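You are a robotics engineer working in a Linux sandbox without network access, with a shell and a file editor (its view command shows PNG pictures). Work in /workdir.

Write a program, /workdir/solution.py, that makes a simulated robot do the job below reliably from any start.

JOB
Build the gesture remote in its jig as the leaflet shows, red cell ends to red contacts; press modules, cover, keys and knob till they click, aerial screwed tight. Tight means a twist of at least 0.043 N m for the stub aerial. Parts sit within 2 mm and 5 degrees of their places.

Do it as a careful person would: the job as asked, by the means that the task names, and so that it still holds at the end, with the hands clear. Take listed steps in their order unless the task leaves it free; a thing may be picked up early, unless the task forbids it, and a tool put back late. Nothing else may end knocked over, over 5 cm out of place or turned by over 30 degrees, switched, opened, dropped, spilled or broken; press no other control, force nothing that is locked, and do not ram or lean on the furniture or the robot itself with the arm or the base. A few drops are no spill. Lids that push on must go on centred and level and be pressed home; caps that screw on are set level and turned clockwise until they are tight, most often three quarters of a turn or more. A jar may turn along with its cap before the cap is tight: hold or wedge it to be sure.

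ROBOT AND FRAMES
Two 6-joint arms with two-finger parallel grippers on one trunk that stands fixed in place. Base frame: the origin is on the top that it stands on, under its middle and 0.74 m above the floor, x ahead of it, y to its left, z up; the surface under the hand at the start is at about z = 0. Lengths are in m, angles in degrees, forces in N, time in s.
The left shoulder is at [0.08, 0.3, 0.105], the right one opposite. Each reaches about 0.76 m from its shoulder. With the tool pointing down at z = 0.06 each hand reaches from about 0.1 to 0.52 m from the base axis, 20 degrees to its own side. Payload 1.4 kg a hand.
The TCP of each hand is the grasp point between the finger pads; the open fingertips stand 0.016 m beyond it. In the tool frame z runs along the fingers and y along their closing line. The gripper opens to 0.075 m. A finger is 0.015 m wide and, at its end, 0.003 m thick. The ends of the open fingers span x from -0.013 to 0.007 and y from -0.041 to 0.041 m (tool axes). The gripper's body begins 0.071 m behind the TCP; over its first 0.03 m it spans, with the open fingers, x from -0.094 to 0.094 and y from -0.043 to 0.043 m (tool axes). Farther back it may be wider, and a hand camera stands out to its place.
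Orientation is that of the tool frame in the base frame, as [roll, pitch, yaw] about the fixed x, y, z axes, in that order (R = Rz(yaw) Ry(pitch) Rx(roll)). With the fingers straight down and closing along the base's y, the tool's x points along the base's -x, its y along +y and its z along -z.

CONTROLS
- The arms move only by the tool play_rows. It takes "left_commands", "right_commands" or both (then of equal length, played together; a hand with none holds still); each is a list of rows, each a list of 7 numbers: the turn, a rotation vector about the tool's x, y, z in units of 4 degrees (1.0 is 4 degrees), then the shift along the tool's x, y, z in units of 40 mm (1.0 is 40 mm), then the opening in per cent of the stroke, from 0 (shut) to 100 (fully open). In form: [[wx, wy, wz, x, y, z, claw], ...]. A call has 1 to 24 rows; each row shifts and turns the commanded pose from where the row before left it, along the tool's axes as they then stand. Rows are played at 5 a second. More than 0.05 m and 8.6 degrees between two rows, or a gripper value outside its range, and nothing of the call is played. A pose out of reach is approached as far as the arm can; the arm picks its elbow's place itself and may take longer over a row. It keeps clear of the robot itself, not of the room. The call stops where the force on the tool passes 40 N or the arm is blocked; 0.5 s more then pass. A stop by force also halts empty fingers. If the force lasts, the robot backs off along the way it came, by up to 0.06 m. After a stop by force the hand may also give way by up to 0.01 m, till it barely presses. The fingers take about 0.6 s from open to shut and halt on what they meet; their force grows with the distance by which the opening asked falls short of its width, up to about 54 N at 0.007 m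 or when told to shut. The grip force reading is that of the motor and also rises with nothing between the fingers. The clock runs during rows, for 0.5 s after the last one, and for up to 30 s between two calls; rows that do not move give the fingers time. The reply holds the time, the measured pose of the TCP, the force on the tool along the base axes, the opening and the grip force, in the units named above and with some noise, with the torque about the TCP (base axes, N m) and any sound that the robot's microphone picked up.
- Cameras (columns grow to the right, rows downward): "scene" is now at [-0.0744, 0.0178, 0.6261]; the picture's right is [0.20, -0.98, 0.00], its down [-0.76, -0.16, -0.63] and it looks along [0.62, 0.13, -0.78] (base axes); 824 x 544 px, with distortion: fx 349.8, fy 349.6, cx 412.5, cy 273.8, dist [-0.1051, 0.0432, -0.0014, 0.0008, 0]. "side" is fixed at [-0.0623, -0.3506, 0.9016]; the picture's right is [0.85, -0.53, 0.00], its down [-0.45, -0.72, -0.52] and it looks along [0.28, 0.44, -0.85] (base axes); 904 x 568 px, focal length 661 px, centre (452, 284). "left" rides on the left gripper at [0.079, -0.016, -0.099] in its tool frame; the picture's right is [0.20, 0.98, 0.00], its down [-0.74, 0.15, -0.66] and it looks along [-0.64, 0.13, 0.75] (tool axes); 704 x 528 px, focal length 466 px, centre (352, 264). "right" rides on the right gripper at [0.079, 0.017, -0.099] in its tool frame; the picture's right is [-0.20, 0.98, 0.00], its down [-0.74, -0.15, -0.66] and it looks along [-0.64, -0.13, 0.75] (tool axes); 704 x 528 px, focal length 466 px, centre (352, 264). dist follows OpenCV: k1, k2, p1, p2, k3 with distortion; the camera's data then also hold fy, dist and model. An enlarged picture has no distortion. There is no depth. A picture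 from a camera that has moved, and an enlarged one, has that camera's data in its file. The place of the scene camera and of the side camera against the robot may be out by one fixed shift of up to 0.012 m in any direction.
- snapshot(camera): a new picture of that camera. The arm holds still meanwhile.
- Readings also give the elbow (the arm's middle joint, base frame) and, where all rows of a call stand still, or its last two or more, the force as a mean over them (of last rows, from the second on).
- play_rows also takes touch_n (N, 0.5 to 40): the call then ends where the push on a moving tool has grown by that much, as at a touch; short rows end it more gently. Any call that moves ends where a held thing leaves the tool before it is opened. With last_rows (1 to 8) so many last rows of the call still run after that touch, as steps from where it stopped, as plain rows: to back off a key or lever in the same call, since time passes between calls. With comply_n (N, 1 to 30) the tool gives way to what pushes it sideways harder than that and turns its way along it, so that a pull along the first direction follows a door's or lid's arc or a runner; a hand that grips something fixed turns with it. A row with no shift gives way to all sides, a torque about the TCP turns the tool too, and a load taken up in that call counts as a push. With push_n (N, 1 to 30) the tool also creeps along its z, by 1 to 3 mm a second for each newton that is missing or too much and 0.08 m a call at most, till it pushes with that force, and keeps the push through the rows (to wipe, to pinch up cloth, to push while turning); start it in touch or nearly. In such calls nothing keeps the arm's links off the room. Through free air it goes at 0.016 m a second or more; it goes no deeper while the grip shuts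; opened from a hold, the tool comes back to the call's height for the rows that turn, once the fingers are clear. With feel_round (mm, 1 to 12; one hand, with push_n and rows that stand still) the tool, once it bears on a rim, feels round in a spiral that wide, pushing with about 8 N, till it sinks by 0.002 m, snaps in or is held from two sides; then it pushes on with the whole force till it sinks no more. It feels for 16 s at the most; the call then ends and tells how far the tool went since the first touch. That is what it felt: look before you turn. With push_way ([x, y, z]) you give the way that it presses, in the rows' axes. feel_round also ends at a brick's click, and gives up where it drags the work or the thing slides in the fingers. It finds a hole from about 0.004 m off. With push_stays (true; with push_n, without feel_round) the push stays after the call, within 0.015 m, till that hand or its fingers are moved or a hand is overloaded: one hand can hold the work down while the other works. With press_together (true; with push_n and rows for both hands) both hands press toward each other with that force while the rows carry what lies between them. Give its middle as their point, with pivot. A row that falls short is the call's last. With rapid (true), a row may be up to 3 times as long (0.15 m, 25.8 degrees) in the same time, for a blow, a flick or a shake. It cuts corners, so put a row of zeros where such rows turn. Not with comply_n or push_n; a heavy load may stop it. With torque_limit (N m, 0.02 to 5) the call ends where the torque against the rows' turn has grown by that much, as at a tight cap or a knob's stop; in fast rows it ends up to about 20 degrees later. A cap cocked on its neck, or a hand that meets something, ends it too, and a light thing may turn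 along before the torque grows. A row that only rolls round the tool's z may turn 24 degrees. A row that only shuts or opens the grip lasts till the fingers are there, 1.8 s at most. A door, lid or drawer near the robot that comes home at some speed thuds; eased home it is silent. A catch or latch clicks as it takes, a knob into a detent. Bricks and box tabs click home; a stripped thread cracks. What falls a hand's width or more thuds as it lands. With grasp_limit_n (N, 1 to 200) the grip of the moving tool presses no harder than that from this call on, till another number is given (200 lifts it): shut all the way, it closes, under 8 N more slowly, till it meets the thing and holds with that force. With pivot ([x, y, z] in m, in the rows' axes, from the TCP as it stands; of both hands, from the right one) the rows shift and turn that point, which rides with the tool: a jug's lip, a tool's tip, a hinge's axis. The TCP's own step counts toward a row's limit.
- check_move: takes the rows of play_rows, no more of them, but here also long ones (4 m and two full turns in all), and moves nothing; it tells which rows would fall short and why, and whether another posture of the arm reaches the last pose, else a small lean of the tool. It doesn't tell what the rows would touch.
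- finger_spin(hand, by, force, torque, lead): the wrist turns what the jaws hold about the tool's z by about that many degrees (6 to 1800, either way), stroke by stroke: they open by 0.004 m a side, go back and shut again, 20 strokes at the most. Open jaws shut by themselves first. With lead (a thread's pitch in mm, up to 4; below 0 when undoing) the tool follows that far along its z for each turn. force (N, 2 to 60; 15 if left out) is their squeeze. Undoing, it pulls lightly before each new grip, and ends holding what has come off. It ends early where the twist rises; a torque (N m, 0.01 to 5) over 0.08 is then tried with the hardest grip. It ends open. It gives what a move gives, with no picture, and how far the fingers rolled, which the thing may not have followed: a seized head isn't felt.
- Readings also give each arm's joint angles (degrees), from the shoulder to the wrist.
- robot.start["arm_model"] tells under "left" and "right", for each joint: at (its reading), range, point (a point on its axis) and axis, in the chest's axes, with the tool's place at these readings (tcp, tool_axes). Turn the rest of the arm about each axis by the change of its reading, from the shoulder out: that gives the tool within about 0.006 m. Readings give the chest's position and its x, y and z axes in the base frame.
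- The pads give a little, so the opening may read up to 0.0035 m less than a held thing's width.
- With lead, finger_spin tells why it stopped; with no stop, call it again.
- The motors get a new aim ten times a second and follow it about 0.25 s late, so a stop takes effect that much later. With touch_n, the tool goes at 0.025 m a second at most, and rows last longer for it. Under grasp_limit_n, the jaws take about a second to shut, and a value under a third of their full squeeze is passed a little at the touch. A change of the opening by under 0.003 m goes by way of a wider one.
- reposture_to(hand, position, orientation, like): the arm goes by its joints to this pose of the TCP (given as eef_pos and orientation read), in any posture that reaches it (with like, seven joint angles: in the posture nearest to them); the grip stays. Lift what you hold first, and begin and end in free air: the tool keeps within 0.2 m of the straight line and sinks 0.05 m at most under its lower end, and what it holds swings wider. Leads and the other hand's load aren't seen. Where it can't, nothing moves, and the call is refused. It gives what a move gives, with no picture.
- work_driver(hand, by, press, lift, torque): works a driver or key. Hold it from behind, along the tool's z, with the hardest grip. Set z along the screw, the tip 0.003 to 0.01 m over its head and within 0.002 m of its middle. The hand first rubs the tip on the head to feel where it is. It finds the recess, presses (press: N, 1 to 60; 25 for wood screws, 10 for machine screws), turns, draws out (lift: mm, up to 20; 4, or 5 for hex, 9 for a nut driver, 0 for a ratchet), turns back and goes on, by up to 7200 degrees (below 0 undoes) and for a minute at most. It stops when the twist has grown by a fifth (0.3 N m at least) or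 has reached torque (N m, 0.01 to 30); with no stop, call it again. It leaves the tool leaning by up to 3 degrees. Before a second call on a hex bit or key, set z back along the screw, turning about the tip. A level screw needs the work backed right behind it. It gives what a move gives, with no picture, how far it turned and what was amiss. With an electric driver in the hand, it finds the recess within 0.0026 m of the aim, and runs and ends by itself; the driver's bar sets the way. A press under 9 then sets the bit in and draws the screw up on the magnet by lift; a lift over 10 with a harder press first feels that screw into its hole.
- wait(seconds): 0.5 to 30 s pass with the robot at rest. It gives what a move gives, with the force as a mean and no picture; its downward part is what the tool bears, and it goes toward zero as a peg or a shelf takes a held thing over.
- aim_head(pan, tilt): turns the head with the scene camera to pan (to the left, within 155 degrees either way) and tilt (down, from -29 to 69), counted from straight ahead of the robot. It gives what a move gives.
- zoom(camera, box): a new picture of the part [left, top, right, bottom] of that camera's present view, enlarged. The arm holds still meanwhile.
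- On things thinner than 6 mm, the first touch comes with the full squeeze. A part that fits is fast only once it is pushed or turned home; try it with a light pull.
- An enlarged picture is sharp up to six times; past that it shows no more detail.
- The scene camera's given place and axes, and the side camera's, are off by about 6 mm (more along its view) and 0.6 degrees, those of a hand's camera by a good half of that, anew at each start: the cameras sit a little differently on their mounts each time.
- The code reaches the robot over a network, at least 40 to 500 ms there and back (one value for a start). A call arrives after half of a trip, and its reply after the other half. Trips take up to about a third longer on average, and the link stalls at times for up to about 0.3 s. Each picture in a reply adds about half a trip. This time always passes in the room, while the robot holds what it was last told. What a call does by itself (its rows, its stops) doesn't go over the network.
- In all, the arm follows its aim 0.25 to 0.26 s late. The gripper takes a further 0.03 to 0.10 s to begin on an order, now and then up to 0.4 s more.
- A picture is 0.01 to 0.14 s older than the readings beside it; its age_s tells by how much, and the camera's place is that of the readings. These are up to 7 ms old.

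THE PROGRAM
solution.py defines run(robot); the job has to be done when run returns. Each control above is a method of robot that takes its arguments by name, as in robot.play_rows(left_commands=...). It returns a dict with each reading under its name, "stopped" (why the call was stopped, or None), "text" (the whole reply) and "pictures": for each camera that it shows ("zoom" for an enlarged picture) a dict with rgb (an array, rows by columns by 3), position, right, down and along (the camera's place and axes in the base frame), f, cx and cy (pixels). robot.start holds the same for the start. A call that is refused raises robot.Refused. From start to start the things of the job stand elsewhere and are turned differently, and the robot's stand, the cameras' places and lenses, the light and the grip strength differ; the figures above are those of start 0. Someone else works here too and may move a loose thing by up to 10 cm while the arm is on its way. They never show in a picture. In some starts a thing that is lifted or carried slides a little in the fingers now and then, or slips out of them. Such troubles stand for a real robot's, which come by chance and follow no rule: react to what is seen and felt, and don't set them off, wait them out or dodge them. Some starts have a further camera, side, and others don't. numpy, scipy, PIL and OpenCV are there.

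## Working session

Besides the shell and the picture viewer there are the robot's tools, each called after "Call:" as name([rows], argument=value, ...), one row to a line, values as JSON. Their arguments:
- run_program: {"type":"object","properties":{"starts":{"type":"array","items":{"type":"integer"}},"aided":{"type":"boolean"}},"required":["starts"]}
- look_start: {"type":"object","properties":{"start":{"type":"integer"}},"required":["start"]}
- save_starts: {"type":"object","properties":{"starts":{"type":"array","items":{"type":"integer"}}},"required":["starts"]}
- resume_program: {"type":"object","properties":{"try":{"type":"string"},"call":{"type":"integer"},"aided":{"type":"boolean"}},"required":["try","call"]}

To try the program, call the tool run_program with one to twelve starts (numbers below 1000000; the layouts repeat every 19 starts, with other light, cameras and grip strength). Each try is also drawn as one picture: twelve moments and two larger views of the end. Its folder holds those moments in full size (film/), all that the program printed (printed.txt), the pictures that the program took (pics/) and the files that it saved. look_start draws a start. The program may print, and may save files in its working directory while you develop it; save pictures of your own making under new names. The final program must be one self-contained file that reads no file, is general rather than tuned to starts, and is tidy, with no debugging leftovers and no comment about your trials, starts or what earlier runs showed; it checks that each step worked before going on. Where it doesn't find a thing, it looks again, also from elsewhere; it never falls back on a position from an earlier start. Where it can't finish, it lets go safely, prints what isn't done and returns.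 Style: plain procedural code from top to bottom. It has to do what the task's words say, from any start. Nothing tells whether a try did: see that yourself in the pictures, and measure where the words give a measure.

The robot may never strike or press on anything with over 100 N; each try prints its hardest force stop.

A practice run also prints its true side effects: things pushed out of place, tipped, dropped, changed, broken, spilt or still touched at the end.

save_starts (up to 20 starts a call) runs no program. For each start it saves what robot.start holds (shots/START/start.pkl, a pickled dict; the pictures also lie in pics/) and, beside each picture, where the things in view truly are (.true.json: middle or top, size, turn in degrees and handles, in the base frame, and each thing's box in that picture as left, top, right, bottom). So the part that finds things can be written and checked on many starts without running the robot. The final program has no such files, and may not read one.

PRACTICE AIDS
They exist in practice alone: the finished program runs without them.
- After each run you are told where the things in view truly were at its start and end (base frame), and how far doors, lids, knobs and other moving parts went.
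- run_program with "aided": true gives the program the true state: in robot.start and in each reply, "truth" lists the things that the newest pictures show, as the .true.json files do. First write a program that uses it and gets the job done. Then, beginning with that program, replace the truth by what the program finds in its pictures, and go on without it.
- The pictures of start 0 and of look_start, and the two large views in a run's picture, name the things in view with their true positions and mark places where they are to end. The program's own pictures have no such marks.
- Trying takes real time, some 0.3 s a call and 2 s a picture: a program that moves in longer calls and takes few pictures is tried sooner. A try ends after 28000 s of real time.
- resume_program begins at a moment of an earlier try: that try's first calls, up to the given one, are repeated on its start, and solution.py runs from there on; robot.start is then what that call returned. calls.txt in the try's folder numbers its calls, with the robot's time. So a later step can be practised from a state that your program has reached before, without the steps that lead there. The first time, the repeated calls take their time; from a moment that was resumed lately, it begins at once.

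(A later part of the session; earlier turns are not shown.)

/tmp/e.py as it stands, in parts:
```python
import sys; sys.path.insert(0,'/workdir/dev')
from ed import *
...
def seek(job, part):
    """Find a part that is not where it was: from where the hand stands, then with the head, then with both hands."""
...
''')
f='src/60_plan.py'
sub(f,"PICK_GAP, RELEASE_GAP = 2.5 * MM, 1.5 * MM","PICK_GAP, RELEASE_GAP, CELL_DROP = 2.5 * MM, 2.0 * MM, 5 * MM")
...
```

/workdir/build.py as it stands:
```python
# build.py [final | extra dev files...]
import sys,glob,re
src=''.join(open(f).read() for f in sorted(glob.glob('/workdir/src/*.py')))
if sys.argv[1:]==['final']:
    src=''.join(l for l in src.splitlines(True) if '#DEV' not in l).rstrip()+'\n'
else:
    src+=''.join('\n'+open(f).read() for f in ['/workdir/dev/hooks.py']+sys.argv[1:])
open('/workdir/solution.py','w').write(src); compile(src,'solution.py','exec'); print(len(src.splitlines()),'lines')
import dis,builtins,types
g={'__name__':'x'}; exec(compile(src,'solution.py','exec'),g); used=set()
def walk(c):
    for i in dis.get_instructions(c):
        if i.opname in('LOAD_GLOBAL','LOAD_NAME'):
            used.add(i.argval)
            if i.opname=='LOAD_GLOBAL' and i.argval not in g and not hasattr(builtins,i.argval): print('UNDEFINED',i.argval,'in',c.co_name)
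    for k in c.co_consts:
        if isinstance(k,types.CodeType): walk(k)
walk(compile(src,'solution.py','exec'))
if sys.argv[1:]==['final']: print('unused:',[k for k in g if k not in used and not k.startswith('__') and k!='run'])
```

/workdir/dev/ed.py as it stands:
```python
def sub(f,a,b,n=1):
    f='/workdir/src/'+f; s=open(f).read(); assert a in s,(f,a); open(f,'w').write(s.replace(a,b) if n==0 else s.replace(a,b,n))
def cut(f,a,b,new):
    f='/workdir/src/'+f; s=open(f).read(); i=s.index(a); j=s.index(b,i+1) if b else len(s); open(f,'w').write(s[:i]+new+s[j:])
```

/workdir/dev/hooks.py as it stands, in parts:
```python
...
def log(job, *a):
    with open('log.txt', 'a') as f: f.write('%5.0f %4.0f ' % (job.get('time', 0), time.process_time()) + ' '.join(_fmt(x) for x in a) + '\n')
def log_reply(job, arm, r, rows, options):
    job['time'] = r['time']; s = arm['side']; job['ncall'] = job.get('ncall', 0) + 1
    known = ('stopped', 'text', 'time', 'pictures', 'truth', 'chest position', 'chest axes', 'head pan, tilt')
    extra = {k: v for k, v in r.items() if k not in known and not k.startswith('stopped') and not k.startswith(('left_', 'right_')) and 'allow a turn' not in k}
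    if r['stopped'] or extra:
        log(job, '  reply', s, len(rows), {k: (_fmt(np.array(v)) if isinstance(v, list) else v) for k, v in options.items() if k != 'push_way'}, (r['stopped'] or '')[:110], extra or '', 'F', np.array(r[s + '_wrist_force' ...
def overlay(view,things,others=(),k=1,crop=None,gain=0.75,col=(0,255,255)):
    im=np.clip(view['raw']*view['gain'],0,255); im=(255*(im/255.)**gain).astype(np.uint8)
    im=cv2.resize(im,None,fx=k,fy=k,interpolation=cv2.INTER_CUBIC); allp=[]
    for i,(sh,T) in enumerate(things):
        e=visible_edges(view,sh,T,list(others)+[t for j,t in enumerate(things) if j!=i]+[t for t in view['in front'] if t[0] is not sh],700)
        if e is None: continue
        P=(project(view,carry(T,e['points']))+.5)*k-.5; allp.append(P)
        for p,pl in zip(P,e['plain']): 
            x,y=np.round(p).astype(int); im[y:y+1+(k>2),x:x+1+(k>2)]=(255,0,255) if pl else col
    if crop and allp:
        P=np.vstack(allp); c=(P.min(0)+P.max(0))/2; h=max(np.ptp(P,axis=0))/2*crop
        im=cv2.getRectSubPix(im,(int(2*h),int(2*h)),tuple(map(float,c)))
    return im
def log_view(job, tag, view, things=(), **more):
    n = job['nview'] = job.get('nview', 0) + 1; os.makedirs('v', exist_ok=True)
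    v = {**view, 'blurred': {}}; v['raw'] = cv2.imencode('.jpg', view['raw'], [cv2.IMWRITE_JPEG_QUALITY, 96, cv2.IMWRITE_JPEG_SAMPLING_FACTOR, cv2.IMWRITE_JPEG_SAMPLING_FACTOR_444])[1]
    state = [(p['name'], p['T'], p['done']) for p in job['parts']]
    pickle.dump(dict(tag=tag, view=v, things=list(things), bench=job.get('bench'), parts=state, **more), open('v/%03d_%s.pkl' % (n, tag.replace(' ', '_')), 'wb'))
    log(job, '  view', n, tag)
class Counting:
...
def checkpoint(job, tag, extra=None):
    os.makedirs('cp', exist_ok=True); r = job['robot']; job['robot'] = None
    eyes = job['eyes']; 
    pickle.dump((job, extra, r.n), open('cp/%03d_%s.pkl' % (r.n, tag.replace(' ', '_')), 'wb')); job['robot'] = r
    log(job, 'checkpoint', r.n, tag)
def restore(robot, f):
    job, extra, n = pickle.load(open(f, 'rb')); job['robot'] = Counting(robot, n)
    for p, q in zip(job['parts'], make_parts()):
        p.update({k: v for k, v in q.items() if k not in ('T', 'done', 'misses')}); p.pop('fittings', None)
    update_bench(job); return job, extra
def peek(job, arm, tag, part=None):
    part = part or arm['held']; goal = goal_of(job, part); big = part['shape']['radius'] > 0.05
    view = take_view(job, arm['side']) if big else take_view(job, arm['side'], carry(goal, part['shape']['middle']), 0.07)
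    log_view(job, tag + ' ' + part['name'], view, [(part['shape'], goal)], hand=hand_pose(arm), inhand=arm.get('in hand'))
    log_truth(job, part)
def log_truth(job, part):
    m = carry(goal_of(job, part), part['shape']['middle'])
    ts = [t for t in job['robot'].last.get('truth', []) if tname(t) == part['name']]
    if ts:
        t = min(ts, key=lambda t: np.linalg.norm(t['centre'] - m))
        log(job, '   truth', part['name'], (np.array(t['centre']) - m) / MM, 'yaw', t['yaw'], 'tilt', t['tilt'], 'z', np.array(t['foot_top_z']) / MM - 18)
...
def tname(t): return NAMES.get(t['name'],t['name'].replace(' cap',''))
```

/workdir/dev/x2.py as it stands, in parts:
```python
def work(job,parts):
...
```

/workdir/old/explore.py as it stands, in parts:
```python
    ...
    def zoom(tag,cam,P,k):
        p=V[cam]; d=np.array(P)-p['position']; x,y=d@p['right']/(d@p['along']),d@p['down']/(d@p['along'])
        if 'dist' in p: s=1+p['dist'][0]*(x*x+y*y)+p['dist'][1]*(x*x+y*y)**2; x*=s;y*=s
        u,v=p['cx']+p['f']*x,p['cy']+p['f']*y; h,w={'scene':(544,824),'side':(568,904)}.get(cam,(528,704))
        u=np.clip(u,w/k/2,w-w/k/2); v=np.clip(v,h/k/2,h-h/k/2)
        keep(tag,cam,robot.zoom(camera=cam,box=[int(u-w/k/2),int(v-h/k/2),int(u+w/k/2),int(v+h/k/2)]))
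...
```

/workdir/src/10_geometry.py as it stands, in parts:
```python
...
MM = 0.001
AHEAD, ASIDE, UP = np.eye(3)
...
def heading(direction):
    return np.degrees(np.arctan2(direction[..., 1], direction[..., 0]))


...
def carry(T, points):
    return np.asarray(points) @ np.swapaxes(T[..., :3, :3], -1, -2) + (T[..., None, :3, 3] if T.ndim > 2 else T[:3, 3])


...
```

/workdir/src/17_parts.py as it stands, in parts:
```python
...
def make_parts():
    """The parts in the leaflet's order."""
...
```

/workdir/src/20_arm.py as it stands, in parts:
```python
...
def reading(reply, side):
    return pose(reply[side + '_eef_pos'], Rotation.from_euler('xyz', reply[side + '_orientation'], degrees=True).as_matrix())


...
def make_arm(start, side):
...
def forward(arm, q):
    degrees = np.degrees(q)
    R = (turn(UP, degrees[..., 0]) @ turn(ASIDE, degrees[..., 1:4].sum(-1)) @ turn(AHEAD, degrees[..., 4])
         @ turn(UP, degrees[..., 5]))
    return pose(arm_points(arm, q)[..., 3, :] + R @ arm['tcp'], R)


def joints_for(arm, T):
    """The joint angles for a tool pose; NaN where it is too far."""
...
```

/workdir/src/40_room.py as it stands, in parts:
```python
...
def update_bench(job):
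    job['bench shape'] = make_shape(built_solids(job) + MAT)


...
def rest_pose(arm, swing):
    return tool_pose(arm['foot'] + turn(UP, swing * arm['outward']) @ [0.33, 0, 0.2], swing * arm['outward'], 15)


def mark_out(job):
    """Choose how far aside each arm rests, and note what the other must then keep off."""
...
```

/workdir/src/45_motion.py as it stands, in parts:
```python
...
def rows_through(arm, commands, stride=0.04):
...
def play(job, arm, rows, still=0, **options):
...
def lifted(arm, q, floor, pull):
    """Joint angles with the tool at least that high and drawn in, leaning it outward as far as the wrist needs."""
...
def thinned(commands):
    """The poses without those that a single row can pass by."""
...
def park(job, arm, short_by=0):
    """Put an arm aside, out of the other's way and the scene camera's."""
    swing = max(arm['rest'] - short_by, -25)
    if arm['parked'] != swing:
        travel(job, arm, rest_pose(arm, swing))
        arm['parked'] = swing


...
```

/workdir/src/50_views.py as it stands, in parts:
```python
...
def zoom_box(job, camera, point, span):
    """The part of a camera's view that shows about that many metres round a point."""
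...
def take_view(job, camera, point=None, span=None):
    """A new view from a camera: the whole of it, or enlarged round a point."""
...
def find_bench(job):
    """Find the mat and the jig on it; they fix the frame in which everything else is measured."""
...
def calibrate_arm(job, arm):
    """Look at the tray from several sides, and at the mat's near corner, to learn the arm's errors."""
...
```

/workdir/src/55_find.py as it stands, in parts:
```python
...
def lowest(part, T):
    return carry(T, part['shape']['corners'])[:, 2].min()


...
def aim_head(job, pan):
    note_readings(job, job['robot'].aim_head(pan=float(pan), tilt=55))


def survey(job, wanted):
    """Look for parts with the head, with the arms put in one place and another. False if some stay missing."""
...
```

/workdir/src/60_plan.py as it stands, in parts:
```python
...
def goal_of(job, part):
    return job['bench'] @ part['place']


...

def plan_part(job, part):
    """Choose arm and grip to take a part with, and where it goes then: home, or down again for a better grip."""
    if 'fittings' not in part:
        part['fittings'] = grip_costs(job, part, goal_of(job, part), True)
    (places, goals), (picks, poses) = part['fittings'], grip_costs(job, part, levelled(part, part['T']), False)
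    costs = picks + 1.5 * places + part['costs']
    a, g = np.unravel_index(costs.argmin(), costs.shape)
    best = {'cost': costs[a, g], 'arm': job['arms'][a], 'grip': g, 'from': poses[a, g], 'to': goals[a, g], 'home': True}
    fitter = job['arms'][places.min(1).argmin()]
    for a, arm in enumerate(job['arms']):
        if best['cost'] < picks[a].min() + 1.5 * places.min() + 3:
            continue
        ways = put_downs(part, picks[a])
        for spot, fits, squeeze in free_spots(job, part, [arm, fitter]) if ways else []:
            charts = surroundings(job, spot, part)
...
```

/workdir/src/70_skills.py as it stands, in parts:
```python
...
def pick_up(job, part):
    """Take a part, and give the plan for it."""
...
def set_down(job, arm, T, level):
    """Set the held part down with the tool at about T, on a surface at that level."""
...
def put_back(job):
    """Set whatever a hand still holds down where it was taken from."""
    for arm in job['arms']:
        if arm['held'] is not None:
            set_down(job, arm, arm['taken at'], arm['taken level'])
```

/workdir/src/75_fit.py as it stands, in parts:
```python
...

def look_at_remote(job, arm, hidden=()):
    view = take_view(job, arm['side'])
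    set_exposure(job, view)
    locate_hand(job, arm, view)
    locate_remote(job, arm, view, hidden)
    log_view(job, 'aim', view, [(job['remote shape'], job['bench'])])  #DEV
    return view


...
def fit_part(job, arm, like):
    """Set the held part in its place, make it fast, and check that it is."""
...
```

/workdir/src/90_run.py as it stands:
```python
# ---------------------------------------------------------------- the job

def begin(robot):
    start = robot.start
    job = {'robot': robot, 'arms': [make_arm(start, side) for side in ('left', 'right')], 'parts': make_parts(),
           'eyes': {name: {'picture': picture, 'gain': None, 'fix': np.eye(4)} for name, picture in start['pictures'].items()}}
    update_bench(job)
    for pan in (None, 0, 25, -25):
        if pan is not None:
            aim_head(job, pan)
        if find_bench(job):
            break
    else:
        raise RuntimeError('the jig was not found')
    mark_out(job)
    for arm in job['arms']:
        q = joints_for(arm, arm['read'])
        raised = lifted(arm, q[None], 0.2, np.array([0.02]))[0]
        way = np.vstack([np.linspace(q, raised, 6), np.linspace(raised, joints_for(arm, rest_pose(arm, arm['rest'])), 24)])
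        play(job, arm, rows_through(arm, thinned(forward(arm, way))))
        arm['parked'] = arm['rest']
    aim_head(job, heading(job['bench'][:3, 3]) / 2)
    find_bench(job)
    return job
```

```bash
cd /workdir; sed -i "s#f='/workdir/src/'+f#f='/workdir/'+('' if '/' in f else 'src/')+f#" dev/ed.py; python /tmp/e.py
python - <<'E'
import sys; sys.path.insert(0,'/workdir/dev')
from ed import *
f='src/60_plan.py'
sub(f,"def plan_part(job, part):","def plan_part(job, part, only=None):")
sub(f,"    costs = picks + 1.5 * places + part['costs']\n","    picks[[only is not None and arm is not only for arm in job['arms']]] += 5\n    costs = picks + 1.5 * places + part['costs']\n")
f='src/90_run.py'
cut(f,"def begin",None,'''MOST_TRIES = 9


def make_job(robot):
    start = robot.start
    job = {'robot': robot, 'arms': [make_arm(start, side) for side in ('left', 'right')], 'parts': make_parts(), 'clicks': 0,
           'eyes': {name: {'picture': picture, 'gain': None, 'fix': np.eye(4)} for name, picture in start['pictures'].items()}}
    update_bench(job)
    return job


def get_ready(job):
    """Find the jig, swing the arms aside, find the parts and calibrate the arms."""
    for pan in (None, 0, 25, -25):
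        if pan is not None:
            aim_head(job, pan)
        if find_bench(job):
            break
    else:
        raise RuntimeError('the jig was not found')
    mark_out(job)
    for arm in job['arms']:
        q = joints_for(arm, arm['read'])
        raised = lifted(arm, q[None], 0.2, np.array([0.02]))[0]
        way = np.vstack([np.linspace(q, raised, 6), np.linspace(raised, joints_for(arm, rest_pose(arm, arm['rest'])), 24)])
        play(job, arm, rows_through(arm, thinned(forward(arm, way))))
        arm['parked'] = arm['rest']
    aim_head(job, heading(job['bench'][:3, 3]) / 2)
    find_bench(job)
    survey(job, job['parts'])
    for arm in job['arms']:
        calibrate_arm(job, arm)
    checkpoint(job, 'calibrated')  #DEV


def handle(job, part):
    """Take a part once: to its place, or to where it can be gripped better."""
    put_back(job)
    if part['T'] is None:
        seek(job, part)
    plan = pick_up(job, part)
    tool = plan['to'] @ part['grips'][plan['grip']]
    if plan['home']:
        fit_part(job, plan['arm'], tool)
    else:
        set_down(job, plan['arm'], tool, lowest(part, plan['to']))


def build(job):
    """Work through the leaflet's steps; one that cannot be finished ends the work."""
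    for kind in ('cell', 'board', 'module', 'cover', 'key', 'knob', 'aerial'):
        while left := [part for part in job['parts'] if part['kind'] == kind and not part['done']]:
            part = min(left, key=lambda part: part['tries'] // 3)
            if part['tries'] >= MOST_TRIES:
                raise RuntimeError('gave up on the %s' % part['name'])
            part['tries'] += 1
            try:
                handle(job, part)
            except (RuntimeError, ValueError, job['robot'].Refused) as trouble:
                print('Trying again: %s.' % trouble)
                log_trouble(job, trouble)  #DEV
            checkpoint(job, 'after ' + part['name'])  #DEV


def clear_away(job):
    """Leave both hands empty and clear of the work."""
    for _ in range(3):
        try:
            put_back(job)
            for arm in job['arms']:
                if 'rest' in arm:
                    park(job, arm)
            return
        except (RuntimeError, ValueError, job['robot'].Refused) as trouble:
            print('While clearing away: %s.' % trouble)


def run(robot):
    robot = Counting(robot)  #DEV
    job = make_job(robot)
    try:
        get_ready(job)
        build(job)
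    except (RuntimeError, ValueError, robot.Refused) as trouble:
        print('Stopped: %s.' % trouble)
        log_trouble(job, trouble)  #DEV
    clear_away(job)
    left = [part['name'] for part in job['parts'] if not part['done']]
    print('Not fitted: %s.' % ', '.join(left) if left else 'The remote is built.')
    log_end(job)  #DEV
''')
f='dev/hooks.py'
cut(f,"def log_reply","def overlay",'''def log_reply(job, r):
    job['time'] = r['time']
    known = ('stopped', 'text', 'time', 'pictures', 'truth', 'chest position', 'chest axes', 'head pan, tilt', 'stops so far')
    extra = {k: v for k, v in r.items() if k not in known and not k.startswith('stopped') and not k.startswith(('left_', 'right_')) and 'allow a turn' not in k}
    if r['stopped'] or extra:
        log(job, '  reply', job['robot'].n, (r['stopped'] or '')[:110], extra or '', 'F', np.array(r['left_wrist_force']), np.array(r['right_wrist_force']))
def log_trouble(job, e):
    import traceback
    log(job, 'ERR', job['robot'].n, e, '' if type(e) is RuntimeError else traceback.format_exc())
def log_end(job):
    import resource
    log(job, 'END', job['robot'].n, [p['name'] for p in job['parts'] if not p['done']], 'MB', resource.getrusage(resource.RUSAGE_SELF).ru_maxrss // 1000)
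    take = job['robot'].zoom(camera='scene', box=zoom_box(job, 'scene', carry(job['bench'], 0.04 * UP), 0.17)) if 'bench' in job else None
    if take: cv2.imwrite('end_zoom.jpg', take['pictures']['zoom']['rgb'][..., ::-1]); json.dump(take.get('truth', []), open('end_truth.json', 'w'))
''')
cut(f,"def peek","NAMES=",'''def log_truth(job, part, arm=None):
    if 'truth' not in job['robot'].start: return
    m = carry(goal_of(job, part), part['shape']['middle'])
    if arm:
        view = take_view(job, arm['side'], m, 0.07); log_view(job, 'lowered ' + part['name'], view, [(part['shape'], goal_of(job, part))])
    ts = [t for t in job['robot'].last.get('truth', []) if tname(t) == part['name']]
    if ts:
        t = min(ts, key=lambda t: np.linalg.norm(t['centre'] - m))
        log(job, '   truth', part['name'], (np.array(t['centre']) - m) / MM, 'yaw', t['yaw'], 'tilt', t['tilt'], 'z', np.array(t['foot_top_z']) / MM - 18)
''')
sub(f,"if k not in ('T', 'done', 'misses')","if k not in ('T', 'done', 'tries')")
sub(f,"    eyes = job['eyes']; \n    pickle.dump((job, extra, r.n), open('cp/%03d_%s.pkl' % (r.n, tag.replace(' ', '_')), 'wb')); job['robot'] = r",
"""    keep = [{k: p.pop(k) for k in ('grips', 'fittings', 'widths', 'costs') if k in p} for p in job['parts']]
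    pics = {k: e['picture'] for k, e in job['eyes'].items()}
    for k, e in job['eyes'].items(): e['picture'] = {**pics[k], 'rgb': np.zeros(pics[k]['rgb'].shape[:2] + (0,), np.uint8)}
    pickle.dump((job, extra, r.n), open('cp/%04d_%s.pkl' % (r.n, tag.replace(' ', '_')), 'wb')); job['robot'] = r
    for p, k in zip(job['parts'], keep): p.update(k)
    for k, e in job['eyes'].items(): e['picture'] = pics[k]""")
E
python build.py; rm -rf runs/00[5-9]*/cp runs/01[0-2]*/cp; python dev/t13.py 0 18
```

```text
2188 lines
0 4s cell l2.1(0,0) | cell l1.0(0,0) | cell l1.4(0,0) | board l0.0(0,0) | screen l2.3(20,20) | tilt m r3.7(0,0)>0 l0.3(0,0) | radio  l5.0(0,0)>0 l1.0(0,0) | buzzer l0.5(0,0) | cover r3.3(0,0)>0 l0.3(0,0) | blue k l0.9(10,10) | purple l0.8(0,0) | yellow l1.2(10,10) | green  l0.6(0,0) | red ke l0.5(0,0) | white  l0.4(0,0) | knob l0.8(0,0) | aerial l0.3(0,0)
18 4s cell l1.8(0,0) | cell l1.3(0,0) | cell l2.8(10,10) | board l0.0(0,0) | screen l0.7(0,0) | tilt m l0.8(0,0) | radio  r1.1(10,10) | buzzer r2.0(20,20) | cover r1.8(20,20) | blue k l1.1(0,0) | purple r1.0(10,10) | yellow r0.5(0,0) | green  r8.8(40,40)>0 l0.3(0,0) | red ke r0.4(0,0) | white  l0.4(0,0) | knob l0.3(0,0) | aerial l4.7(0,0)>0 r2.0(0,0)
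```

Call:
run_program(starts=[19,20,21,22,27,37], aided=true)

```text
start 19: the program crashed; ended at 0 s after 1 calls; force stops 0; side effects: none; picture: runs/013_start19/film.png
truly, at the start (base frame, m): red-tipped cell middle [0.148, 0.19, 0.007], turned 166.0 degrees; red-tipped cell middle [0.273, 0.256, 0.025], turned 97.0 degrees; red-tipped cell middle [0.213, 0.564, 0.007], turned -173.0 degrees; main board middle [0.44, 0.375, 0.043], turned -90.0 degrees; tilt module middle [0.229, -0.246, 0.006], turned -22.0 degrees; screen module middle [0.483, 0.044, 0.025], turned 98.0 degrees; radio module middle [0.19, -0.113, 0.007], turned 111.0 degrees; buzzer middle [0.348, 0.417, 0.025], turned 110.0 degrees; remote cover middle [0.403, -0.147, 0.036], turned 0.0 degrees; blue key cap middle [0.161, -0.164, 0.006], turned -3.0 degrees; purple key cap middle [0.213, 0.234, 0.024], turned -155.0 degrees; yellow key cap middle [0.211, -0.159, 0.024], turned 48.0 degrees; green key cap middle [0.145, 0.004, 0.006], turned -137.0 degrees; red key cap middle [0.262, 0.047, 0.024], turned -23.0 degrees; white key cap middle [0.156, 0.121, 0.006], turned 164.0 degrees; speed knob middle [0.171, 0.235, 0.008], turned 62.0 degrees
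truly, at the end (base frame, m): red-tipped cell middle [0.148, 0.19, 0.007], turned 166.0 degrees; red-tipped cell middle [0.273, 0.256, 0.025], turned 97.0 degrees; red-tipped cell middle [0.213, 0.564, 0.007], turned -173.0 degrees; main board middle [0.44, 0.375, 0.043], turned -90.0 degrees; tilt module middle [0.229, -0.246, 0.006], turned -22.0 degrees; screen module middle [0.483, 0.044, 0.025], turned 98.0 degrees; radio module middle [0.19, -0.113, 0.007], turned 111.0 degrees; buzzer middle [0.348, 0.417, 0.025], turned 110.0 degrees; remote cover middle [0.403, -0.147, 0.036], turned 0.0 degrees; blue key cap middle [0.161, -0.164, 0.006], turned -3.0 degrees; purple key cap middle [0.213, 0.234, 0.024], turned -155.0 degrees; yellow key cap middle [0.211, -0.159, 0.024], turned 48.0 degrees; green key cap middle [0.145, 0.004, 0.006], turned -137.0 degrees; red key cap middle [0.262, 0.047, 0.024], turned -23.0 degrees; white key cap middle [0.156, 0.121, 0.006], turned 164.0 degrees; speed knob middle [0.171, 0.235, 0.008], turned 62.0 degrees
Traceback (most recent call last):
  File "solution.py", line 2103, in run
    get_ready(job)
    ~~~~~~~~~^^^^^
  File "solution.py", line 2038, in get_ready
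    if find_bench(job):
       ~~~~~~~~~~^^^^^
  File "solution.py", line 1136, in find_bench
    view = take_view(job, 'scene')
  File "solution.py", line 1092, in take_view
    picture = eye['picture'] = note_reply(job, job['robot'].snapshot(camera=camera))['pictures'][camera]
                               ~~~~~~~~~~^^^^^^^^^^^^^^^^^^^^^^^^^^^^^^^^^^^^^^^^^^^
  File "solution.py", line 889, in note_reply
    arm['read'], arm['opening'] = reading(reply, arm['side']), reply[arm['side'] + '_grip_width']
                                  ~~~~~~~^^^^^^^^^^^^^^^^^^^^
  File "solution.py", line 363, in reading
    return pose(reply[side + '_eef_pos'], Rotation.from_euler('xyz', reply[side + '_orientation'], degrees=True).as_matrix())
                ~~~~~^^^^^^^^^^^^^^^^^^^
KeyError: 'left_eef_pos'

start 20: the program crashed; ended at 1 s after 1 calls; force stops 0; side effects: none; picture: runs/013_start20/film.png
truly, at the start (base frame, m): red-tipped cell middle [0.26, 0.418, 0.017], turned 109.0 degrees; red-tipped cell middle [0.154, -0.087, 0.007], turned -113.0 degrees; red-tipped cell middle [0.318, 0.38, 0.025], turned 87.0 degrees; main board middle [0.44, 0.275, 0.043], turned -90.0 degrees; tilt module middle [0.383, -0.279, 0.024], turned 122.0 degrees; screen module middle [0.349, -0.213, 0.025], turned 124.0 degrees; radio module middle [0.479, 0.004, 0.025], turned -172.0 degrees; buzzer middle [0.229, 0.323, 0.025], turned -4.0 degrees; remote cover middle [0.44, -0.155, 0.036], turned -90.0 degrees; blue key cap middle [0.175, -0.184, 0.006], turned -20.0 degrees; purple key cap middle [0.345, -0.11, 0.024], turned 95.0 degrees; yellow key cap middle [0.174, -0.083, 0.008], turned 174.0 degrees; green key cap middle [0.311, -0.126, 0.024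], turned -85.0 degrees; red key cap middle [0.215, -0.314, 0.006], turned 6.0 degrees; white key cap middle [0.163, -0.261, 0.006], turned 83.0 degrees; speed knob middle [0.338, 0.222, 0.026], turned -70.0 degrees
truly, at the end (base frame, m): red-tipped cell middle [0.26, 0.418, 0.017], turned 109.0 degrees; red-tipped cell middle [0.154, -0.087, 0.007], turned -113.0 degrees; red-tipped cell middle [0.318, 0.38, 0.025], turned 87.0 degrees; main board middle [0.44, 0.275, 0.043], turned -90.0 degrees; tilt module middle [0.383, -0.279, 0.024], turned 122.0 degrees; screen module middle [0.349, -0.213, 0.025], turned 124.0 degrees; radio module middle [0.479, 0.004, 0.025], turned -172.0 degrees; buzzer middle [0.229, 0.323, 0.025], turned -4.0 degrees; remote cover middle [0.44, -0.155, 0.036], turned -90.0 degrees; blue key cap middle [0.175, -0.184, 0.006], turned -20.0 degrees; purple key cap middle [0.345, -0.11, 0.024], turned 95.0 degrees; yellow key cap middle [0.174, -0.083, 0.008], turned 174.0 degrees; green key cap middle [0.311, -0.126, 0.024], turned -85.0 degrees; red key cap middle [0.215, -0.314, 0.006], turned 6.0 degrees; white key cap middle [0.163, -0.261, 0.006], turned 83.0 degrees; speed knob middle [0.338, 0.222, 0.026], turned -70.0 degrees
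Traceback (most recent call last):
  File "solution.py", line 2103, in run
    get_ready(job)
    ~~~~~~~~~^^^^^
  File "solution.py", line 2038, in get_ready
    if find_bench(job):
       ~~~~~~~~~~^^^^^
  File "solution.py", line 1136, in find_bench
    view = take_view(job, 'scene')
  File "solution.py", line 1092, in take_view
    picture = eye['picture'] = note_reply(job, job['robot'].snapshot(camera=camera))['pictures'][camera]
                               ~~~~~~~~~~^^^^^^^^^^^^^^^^^^^^^^^^^^^^^^^^^^^^^^^^^^^
  File "solution.py", line 889, in note_reply
    arm['read'], arm['opening'] = reading(reply, arm['side']), reply[arm['side'] + '_grip_width']
                                  ~~~~~~~^^^^^^^^^^^^^^^^^^^^
  File "solution.py", line 363, in reading
    return pose(reply[side + '_eef_pos'], Rotation.from_euler('xyz', reply[side + '_orientation'], degrees=True).as_matrix())
                ~~~~~^^^^^^^^^^^^^^^^^^^
KeyError: 'left_eef_pos'

start 21: the program crashed; ended at 0 s after 1 calls; force stops 0; side effects: none; picture: runs/013_start21/film.png
truly, at the start (base frame, m): red-tipped cell middle [0.268, 0.392, 0.007], turned 56.0 degrees; red-tipped cell middle [0.145, -0.095, 0.007], turned -40.0 degrees; red-tipped cell middle [0.221, 0.062, 0.025], turned -23.0 degrees; main board middle [0.44, 0.225, 0.043], turned -90.0 degrees; tilt module middle [0.444, 0.067, 0.024], turned 38.0 degrees; screen module middle [0.334, -0.279, 0.025], turned -19.0 degrees; radio module middle [0.273, -0.365, 0.007], turned 86.0 degrees; buzzer middle [0.452, 0.126, 0.025], turned 87.0 degrees; remote cover middle [0.458, -0.241, 0.036], turned 98.0 degrees; blue key cap middle [0.496, -0.037, 0.024], turned 69.0 degrees; purple key cap middle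 [0.345, -0.377, 0.006], turned -144.0 degrees; yellow key cap middle [0.374, -0.099, 0.024], turned 125.0 degrees; green key cap middle [0.234, -0.186, 0.024], turned -158.0 degrees; red key cap middle [0.358, -0.182, 0.024], turned 149.0 degrees; white key cap middle [0.159, -0.143, 0.006], turned 19.0 degrees; speed knob middle [0.347, 0.372, 0.008], turned 171.0 degrees
truly, at the end (base frame, m): red-tipped cell middle [0.268, 0.392, 0.007], turned 56.0 degrees; red-tipped cell middle [0.145, -0.095, 0.007], turned -40.0 degrees; red-tipped cell middle [0.221, 0.062, 0.025], turned -23.0 degrees; main board middle [0.44, 0.225, 0.043], turned -90.0 degrees; tilt module middle [0.444, 0.067, 0.024], turned 38.0 degrees; screen module middle [0.334, -0.279, 0.025], turned -19.0 degrees; radio module middle [0.273, -0.365, 0.007], turned 86.0 degrees; buzzer middle [0.452, 0.126, 0.025], turned 87.0 degrees; remote cover middle [0.458, -0.241, 0.036], turned 98.0 degrees; blue key cap middle [0.496, -0.037, 0.024], turned 69.0 degrees; purple key cap middle [0.345, -0.377, 0.006], turned -144.0 degrees; yellow key cap middle [0.374, -0.099, 0.024], turned 125.0 degrees; green key cap middle [0.234, -0.186, 0.024], turned -158.0 degrees; red key cap middle [0.358, -0.182, 0.024], turned 149.0 degrees; white key cap middle [0.159, -0.143, 0.006], turned 19.0 degrees; speed knob middle [0.347, 0.372, 0.008], turned 171.0 degrees
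Traceback (most recent call last):
  File "solution.py", line 2103, in run
    get_ready(job)
    ~~~~~~~~~^^^^^
  File "solution.py", line 2038, in get_ready
    if find_bench(job):
       ~~~~~~~~~~^^^^^
  File "solution.py", line 1136, in find_bench
    view = take_view(job, 'scene')
  File "solution.py", line 1092, in take_view
    picture = eye['picture'] = note_reply(job, job['robot'].snapshot(camera=camera))['pictures'][camera]
                               ~~~~~~~~~~^^^^^^^^^^^^^^^^^^^^^^^^^^^^^^^^^^^^^^^^^^^
  File "solution.py", line 889, in note_reply
    arm['read'], arm['opening'] = reading(reply, arm['side']), reply[arm['side'] + '_grip_width']
                                  ~~~~~~~^^^^^^^^^^^^^^^^^^^^
  File "solution.py", line 363, in reading
    return pose(reply[side + '_eef_pos'], Rotation.from_euler('xyz', reply[side + '_orientation'], degrees=True).as_matrix())
                ~~~~~^^^^^^^^^^^^^^^^^^^
KeyError: 'left_eef_pos'

start 22: the program crashed; ended at 1 s after 1 calls; force stops 0; side effects: none; picture: runs/013_start22/film.png
truly, at the start (base frame, m): red-tipped cell middle [0.101, 0.109, 0.007], turned -17.0 degrees; red-tipped cell middle [0.146, 0.047, 0.021], turned 8.0 degrees; red-tipped cell middle [0.17, 0.137, 0.025], turned -160.0 degrees; main board middle [0.39, 0.275, 0.043], turned -90.0 degrees; tilt module middle [0.4, -0.03, 0.024], turned -174.0 degrees; screen module middle [0.205, 0.05, 0.025], turned -89.0 degrees; radio module middle [0.136, -0.13, 0.009], turned -53.0 degrees; buzzer middle [0.226, 0.43, 0.008], turned 28.0 degrees; remote cover middle [0.358, -0.22, 0.036], turned 86.0 degrees; blue key cap middle [0.188, -0.038, 0.024], turned 0.0 degrees; purple key cap middle [0.386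, 0.05, 0.024], turned 79.0 degrees; yellow key cap middle [0.155, -0.303, 0.006], turned 137.0 degrees; green key cap middle [0.138, -0.087, 0.008], turned -66.0 degrees; red key cap middle [0.193, -0.313, 0.006], turned 171.0 degrees; white key cap middle [0.09, -0.094, 0.006], turned 35.0 degrees; speed knob middle [0.188, 0.382, 0.026], turned -47.0 degrees
truly, at the end (base frame, m): red-tipped cell middle [0.101, 0.109, 0.007], turned -17.0 degrees; red-tipped cell middle [0.146, 0.047, 0.021], turned 8.0 degrees; red-tipped cell middle [0.17, 0.137, 0.025], turned -160.0 degrees; main board middle [0.39, 0.275, 0.043], turned -90.0 degrees; tilt module middle [0.4, -0.03, 0.024], turned -174.0 degrees; screen module middle [0.205, 0.05, 0.025], turned -89.0 degrees; radio module middle [0.136, -0.13, 0.009], turned -53.0 degrees; buzzer middle [0.226, 0.43, 0.008], turned 28.0 degrees; remote cover middle [0.358, -0.22, 0.036], turned 86.0 degrees; blue key cap middle [0.188, -0.038, 0.024], turned 0.0 degrees; purple key cap middle [0.386, 0.05, 0.024], turned 79.0 degrees; yellow key cap middle [0.155, -0.303, 0.006], turned 137.0 degrees; green key cap middle [0.138, -0.087, 0.008], turned -66.0 degrees; red key cap middle [0.193, -0.313, 0.006], turned 171.0 degrees; white key cap middle [0.09, -0.094, 0.006], turned 35.0 degrees; speed knob middle [0.188, 0.382, 0.026], turned -47.0 degrees
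Traceback (most recent call last):
  File "solution.py", line 2103, in run
    get_ready(job)
    ~~~~~~~~~^^^^^
  File "solution.py", line 2038, in get_ready
    if find_bench(job):
       ~~~~~~~~~~^^^^^
  File "solution.py", line 1136, in find_bench
    view = take_view(job, 'scene')
  File "solution.py", line 1092, in take_view
    picture = eye['picture'] = note_reply(job, job['robot'].snapshot(camera=camera))['pictures'][camera]
                               ~~~~~~~~~~^^^^^^^^^^^^^^^^^^^^^^^^^^^^^^^^^^^^^^^^^^^
  File "solution.py", line 889, in note_reply
    arm['read'], arm['opening'] = reading(reply, arm['side']), reply[arm['side'] + '_grip_width']
                                  ~~~~~~~^^^^^^^^^^^^^^^^^^^^
  File "solution.py", line 363, in reading
    return pose(reply[side + '_eef_pos'], Rotation.from_euler('xyz', reply[side + '_orientation'], degrees=True).as_matrix())
                ~~~~~^^^^^^^^^^^^^^^^^^^
KeyError: 'left_eef_pos'

start 27: the program crashed; ended at 1 s after 1 calls; force stops 0; side effects: none; picture: runs/013_start27/film.png
truly, at the start (base frame, m): red-tipped cell middle [0.241, 0.341, 0.025], turned 178.0 degrees; red-tipped cell middle [0.161, -0.096, 0.007], turned 165.0 degrees; red-tipped cell middle [0.376, -0.134, 0.025], turned -70.0 degrees; main board middle [0.44, 0.225, 0.043], turned -90.0 degrees; tilt module middle [0.505, 0.08, 0.024], turned -69.0 degrees; screen module middle [0.438, -0.036, 0.025], turned 97.0 degrees; radio module middle [0.204, -0.368, 0.007], turned 111.0 degrees; buzzer middle [0.358, 0.329, 0.025], turned 82.0 degrees; remote cover middle [0.402, -0.342, 0.034], turned 131.0 degrees; blue key cap middle [0.242, -0.034, 0.024], turned 19.0 degrees; purple key cap middle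 [0.224, -0.173, 0.024], turned -25.0 degrees; yellow key cap middle [0.487, -0.218, 0.024], turned 105.0 degrees; green key cap middle [0.285, -0.343, 0.006], turned 148.0 degrees; red key cap middle [0.485, -0.142, 0.024], turned 123.0 degrees; white key cap middle [0.176, -0.06, 0.006], turned -168.0 degrees; speed knob middle [0.369, 0.294, 0.026], turned -81.0 degrees
truly, at the end (base frame, m): red-tipped cell middle [0.241, 0.341, 0.025], turned 178.0 degrees; red-tipped cell middle [0.161, -0.096, 0.007], turned 165.0 degrees; red-tipped cell middle [0.376, -0.134, 0.025], turned -70.0 degrees; main board middle [0.44, 0.225, 0.043], turned -90.0 degrees; tilt module middle [0.505, 0.08, 0.024], turned -69.0 degrees; screen module middle [0.438, -0.036, 0.025], turned 97.0 degrees; radio module middle [0.204, -0.368, 0.007], turned 111.0 degrees; buzzer middle [0.358, 0.329, 0.025], turned 82.0 degrees; remote cover middle [0.402, -0.342, 0.034], turned 131.0 degrees; blue key cap middle [0.242, -0.034, 0.024], turned 19.0 degrees; purple key cap middle [0.224, -0.173, 0.024], turned -25.0 degrees; yellow key cap middle [0.487, -0.218, 0.024], turned 105.0 degrees; green key cap middle [0.285, -0.343, 0.006], turned 148.0 degrees; red key cap middle [0.485, -0.142, 0.024], turned 123.0 degrees; white key cap middle [0.176, -0.06, 0.006], turned -168.0 degrees; speed knob middle [0.369, 0.294, 0.026], turned -81.0 degrees
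Traceback (most recent call last):
  File "solution.py", line 2103, in run
    get_ready(job)
    ~~~~~~~~~^^^^^
  File "solution.py", line 2038, in get_ready
    if find_bench(job):
       ~~~~~~~~~~^^^^^
  File "solution.py", line 1136, in find_bench
    view = take_view(job, 'scene')
  File "solution.py", line 1092, in take_view
    picture = eye['picture'] = note_reply(job, job['robot'].snapshot(camera=camera))['pictures'][camera]
                               ~~~~~~~~~~^^^^^^^^^^^^^^^^^^^^^^^^^^^^^^^^^^^^^^^^^^^
  File "solution.py", line 889, in note_reply
    arm['read'], arm['opening'] = reading(reply, arm['side']), reply[arm['side'] + '_grip_width']
                                  ~~~~~~~^^^^^^^^^^^^^^^^^^^^
  File "solution.py", line 363, in reading
    return pose(reply[side + '_eef_pos'], Rotation.from_euler('xyz', reply[side + '_orientation'], degrees=True).as_matrix())
                ~~~~~^^^^^^^^^^^^^^^^^^^
KeyError: 'left_eef_pos'

start 37: the program crashed; ended at 1 s after 1 calls; force stops 0; side effects: none; picture: runs/013_start37/film.png
truly, at the start (base frame, m): red-tipped cell middle [0.166, 0.062, 0.007], turned -166.0 degrees; red-tipped cell middle [0.484, 0.065, 0.025], turned -91.0 degrees; red-tipped cell middle [0.225, 0.36, 0.025], turned -74.0 degrees; main board middle [0.44, 0.275, 0.043], turned -90.0 degrees; tilt module middle [0.231, 0.123, 0.024], turned -28.0 degrees; screen module middle [0.173, -0.124, 0.007], turned 154.0 degrees; radio module middle [0.245, -0.251, 0.025], turned 117.0 degrees; buzzer middle [0.458, -0.016, 0.025], turned -48.0 degrees; remote cover middle [0.426, -0.212, 0.036], turned -120.0 degrees; blue key cap middle [0.285, -0.046, 0.024], turned -180.0 degrees; purple key cap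 middle [0.302, -0.338, 0.006], turned 151.0 degrees; yellow key cap middle [0.367, -0.064, 0.024], turned -12.0 degrees; green key cap middle [0.191, -0.17, 0.008], turned -111.0 degrees; red key cap middle [0.268, -0.33, 0.006], turned -167.0 degrees; white key cap middle [0.161, 0.101, 0.006], turned 150.0 degrees; speed knob middle [0.325, 0.376, 0.026], turned -90.0 degrees
truly, at the end (base frame, m): red-tipped cell middle [0.166, 0.062, 0.007], turned -166.0 degrees; red-tipped cell middle [0.484, 0.065, 0.025], turned -91.0 degrees; red-tipped cell middle [0.225, 0.36, 0.025], turned -74.0 degrees; main board middle [0.44, 0.275, 0.043], turned -90.0 degrees; tilt module middle [0.231, 0.123, 0.024], turned -28.0 degrees; screen module middle [0.173, -0.124, 0.007], turned 154.0 degrees; radio module middle [0.245, -0.251, 0.025], turned 117.0 degrees; buzzer middle [0.458, -0.016, 0.025], turned -48.0 degrees; remote cover middle [0.426, -0.212, 0.036], turned -120.0 degrees; blue key cap middle [0.285, -0.046, 0.024], turned -180.0 degrees; purple key cap middle [0.302, -0.338, 0.006], turned 151.0 degrees; yellow key cap middle [0.367, -0.064, 0.024], turned -12.0 degrees; green key cap middle [0.191, -0.17, 0.008], turned -111.0 degrees; red key cap middle [0.268, -0.33, 0.006], turned -167.0 degrees; white key cap middle [0.161, 0.101, 0.006], turned 150.0 degrees; speed knob middle [0.325, 0.376, 0.026], turned -90.0 degrees
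Traceback (most recent call last):
  File "solution.py", line 2103, in run
    get_ready(job)
    ~~~~~~~~~^^^^^
  File "solution.py", line 2038, in get_ready
    if find_bench(job):
       ~~~~~~~~~~^^^^^
  File "solution.py", line 1136, in find_bench
    view = take_view(job, 'scene')
  File "solution.py", line 1092, in take_view
    picture = eye['picture'] = note_reply(job, job['robot'].snapshot(camera=camera))['pictures'][camera]
                               ~~~~~~~~~~^^^^^^^^^^^^^^^^^^^^^^^^^^^^^^^^^^^^^^^^^^^
  File "solution.py", line 889, in note_reply
    arm['read'], arm['opening'] = reading(reply, arm['side']), reply[arm['side'] + '_grip_width']
                                  ~~~~~~~^^^^^^^^^^^^^^^^^^^^
  File "solution.py", line 363, in reading
    return pose(reply[side + '_eef_pos'], Rotation.from_euler('xyz', reply[side + '_orientation'], degrees=True).as_matrix())
                ~~~~~^^^^^^^^^^^^^^^^^^^
KeyError: 'left_eef_pos'
```

```bash
cd /workdir; python - <<'E'
import sys; sys.path.insert(0,'/workdir/dev')
from ed import *
sub('45_motion.py',"""    for arm in job['arms']:
        arm['read'], arm['opening'] = reading(reply, arm['side']), reply[arm['side'] + '_grip_width']
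""","""    for arm in job['arms']:
        if arm['side'] + '_eef_pos' in reply:
            arm['read'], arm['opening'] = reading(reply, arm['side']), reply[arm['side'] + '_grip_width']
""")
sub('dev/hooks.py',"job['time'] = r['time']","job['time'] = r.get('time', job.get('time', 0))")
sub('dev/hooks.py',"np.array(r['left_wrist_force']), np.array(r['right_wrist_force'])","np.array(r.get('left_wrist_force', [])), np.array(r.get('right_wrist_force', []))")
sub('dev/hooks.py',"if r['stopped'] or extra:","if r.get('stopped') or extra:")
sub('dev/hooks.py',"(r['stopped'] or '')","(r.get('stopped') or '')")
sub('50_views.py',"def locate_remote(job, arm, view, hidden=()):","def locate_remote(job, arm, view):")
sub('50_views.py'," + list(hidden)","")
sub('75_fit.py',"def look_at_remote(job, arm, hidden=()):","def look_at_remote(job, arm):")
sub('75_fit.py',"locate_remote(job, arm, view, hidden)","locate_remote(job, arm, view)")
E
python build.py; rm -rf runs/013*
```

```text
2189 lines
```

Call:
run_program(starts=[27,37], aided=true)

```text
start 27: the program ran to its end; ended at 479 s after 319 calls; force stops 0; side effects: none; picture: runs/014_start27/film.png
truly, at the start (base frame, m): red-tipped cell middle [0.241, 0.341, 0.025], turned 178.0 degrees; red-tipped cell middle [0.161, -0.096, 0.007], turned 165.0 degrees; red-tipped cell middle [0.376, -0.134, 0.025], turned -70.0 degrees; main board middle [0.44, 0.225, 0.043], turned -90.0 degrees; tilt module middle [0.505, 0.08, 0.024], turned -69.0 degrees; screen module middle [0.438, -0.036, 0.025], turned 97.0 degrees; radio module middle [0.204, -0.368, 0.007], turned 111.0 degrees; buzzer middle [0.358, 0.329, 0.025], turned 82.0 degrees; remote cover middle [0.402, -0.342, 0.034], turned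 131.0 degrees; blue key cap middle [0.242, -0.034, 0.024], turned 19.0 degrees; purple key cap middle [0.224, -0.173, 0.024], turned -25.0 degrees; yellow key cap middle [0.487, -0.218, 0.024], turned 105.0 degrees; green key cap middle [0.285, -0.343, 0.006], turned 148.0 degrees; red key cap middle [0.485, -0.142, 0.024], turned 123.0 degrees; white key cap middle [0.176, -0.06, 0.006], turned -168.0 degrees; speed knob middle [0.369, 0.294, 0.026], turned -81.0 degrees
truly, at the end (base frame, m): red-tipped cell middle [0.241, 0.341, 0.025], turned 178.0 degrees; red-tipped cell middle [0.322, 0.01, 0.028], turned -90.0 degrees; red-tipped cell middle [0.379, 0.011, 0.028], turned -90.0 degrees; main board middle [0.44, 0.225, 0.043], turned -90.0 degrees; tilt module middle [0.505, 0.08, 0.024], turned -69.0 degrees; screen module middle [0.438, -0.036, 0.025], turned 97.0 degrees; radio module middle [0.204, -0.368, 0.007], turned 111.0 degrees; buzzer middle [0.358, 0.329, 0.025], turned 82.0 degrees; remote cover middle [0.402, -0.342, 0.034], turned 131.0 degrees; blue key cap middle [0.242, -0.034, 0.024], turned 19.0 degrees; purple key cap middle [0.224, -0.173, 0.024], turned -25.0 degrees; yellow key cap middle [0.487, -0.218, 0.024], turned 105.0 degrees; green key cap middle [0.285, -0.343, 0.006], turned 148.0 degrees; red key cap middle [0.485, -0.142, 0.024], turned 123.0 degrees; white key cap middle [0.176, -0.06, 0.006], turned -168.0 degrees; speed knob middle [0.369, 0.294, 0.026], turned -81.0 degrees
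Trying again: the cell is not where it was.
Trying again: the cell does not sit right.
Trying again: no way to grip the cell.
Trying again: no way to grip the cell.
Trying again: no way to grip the cell.
Trying again: no way to grip the cell.
Trying again: the cell lies awkwardly in the fingers.
Trying again: the cell lies awkwardly in the fingers.
Trying again: the cell lies awkwardly in the fingers.
Trying again: no way to grip the cell.
Trying again: no way to grip the cell.
Trying again: no way to grip the cell.
Trying again: no way to grip the cell.
Trying again: no way to grip the cell.
Trying again: no way to grip the cell.
Trying again: the cell lies awkwardly in the fingers.
Trying again: the cell lies awkwardly in the fingers.
Trying again: the cell lies awkwardly in the fingers.
Trying again: no way to grip the cell.
Trying again: no way to grip the cell.
Trying again: no way to grip the cell.
Trying again: no way to grip the cell.
Trying again: no way to grip the cell.
Trying again: no way to grip the cell.
Trying again: the cell does not sit right.
Trying again: the cell does not sit right.
Trying again: no way to grip the cell.
Stopped: gave up on the cell.
Not fitted: cell, cell, cell, board, screen module, tilt module, radio module, buzzer, cover, blue key, purple key, yellow key, green key, red key, white key, knob, aerial.

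start 37: the program ran to its end; ended at 295 s after 205 calls; force stops 0; side effects: none; picture: runs/014_start37/film.png
truly, at the start (base frame, m): red-tipped cell middle [0.166, 0.062, 0.007], turned -166.0 degrees; red-tipped cell middle [0.484, 0.065, 0.025], turned -91.0 degrees; red-tipped cell middle [0.225, 0.36, 0.025], turned -74.0 degrees; main board middle [0.44, 0.275, 0.043], turned -90.0 degrees; tilt module middle [0.231, 0.123, 0.024], turned -28.0 degrees; screen module middle [0.173, -0.124, 0.007], turned 154.0 degrees; radio module middle [0.245, -0.251, 0.025], turned 117.0 degrees; buzzer middle [0.458, -0.016, 0.025], turned -48.0 degrees; remote cover middle [0.426, -0.212, 0.036], turned -120.0 degrees; blue key cap middle [0.285, -0.046, 0.024], turned -180.0 degrees; purple key cap middle [0.302, -0.338, 0.006], turned 151.0 degrees; yellow key cap middle [0.367, -0.064, 0.024], turned -12.0 degrees; green key cap middle [0.191, -0.17, 0.008], turned -111.0 degrees; red key cap middle [0.268, -0.33, 0.006], turned -167.0 degrees; white key cap middle [0.161, 0.101, 0.006], turned 150.0 degrees; speed knob middle [0.325, 0.376, 0.026], turned -90.0 degrees
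truly, at the end (base frame, m): red-tipped cell middle [0.35, 0.06, 0.028], turned 90.0 degrees; red-tipped cell middle [0.322, 0.06, 0.028], turned -90.0 degrees; red-tipped cell middle [0.378, 0.061, 0.028], turned -90.0 degrees; main board middle [0.44, 0.275, 0.043], turned -90.0 degrees; tilt module middle [0.231, 0.123, 0.024], turned -29.0 degrees; screen module middle [0.173, -0.124, 0.007], turned 154.0 degrees; radio module middle [0.245, -0.251, 0.025], turned 117.0 degrees; buzzer middle [0.458, -0.016, 0.025], turned -48.0 degrees; remote cover middle [0.426, -0.212, 0.036], turned -120.0 degrees; blue key cap middle [0.285, -0.046, 0.024], turned -180.0 degrees; purple key cap middle [0.302, -0.338, 0.006], turned 151.0 degrees; yellow key cap middle [0.367, -0.064, 0.024], turned -12.0 degrees; green key cap middle [0.191, -0.17, 0.008], turned -111.0 degrees; red key cap middle [0.268, -0.33, 0.006], turned -167.0 degrees; white key cap middle [0.161, 0.101, 0.006], turned 150.0 degrees; speed knob middle [0.325, 0.376, 0.026], turned -91.0 degrees
Trying again: the cell does not sit right.
Trying again: no way to grip the cell.
Trying again: no way to grip the cell.
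Trying again: no way to grip the cell.
Trying again: no way to grip the cell.
Trying again: no way to grip the cell.
Trying again: no way to grip the cell.
Trying again: no way to grip the cell.
Trying again: no way to grip the cell.
Stopped: gave up on the cell.
Not fitted: cell, board, screen module, tilt module, radio module, buzzer, cover, blue key, purple key, yellow key, green key, red key, white key, knob, aerial.
```

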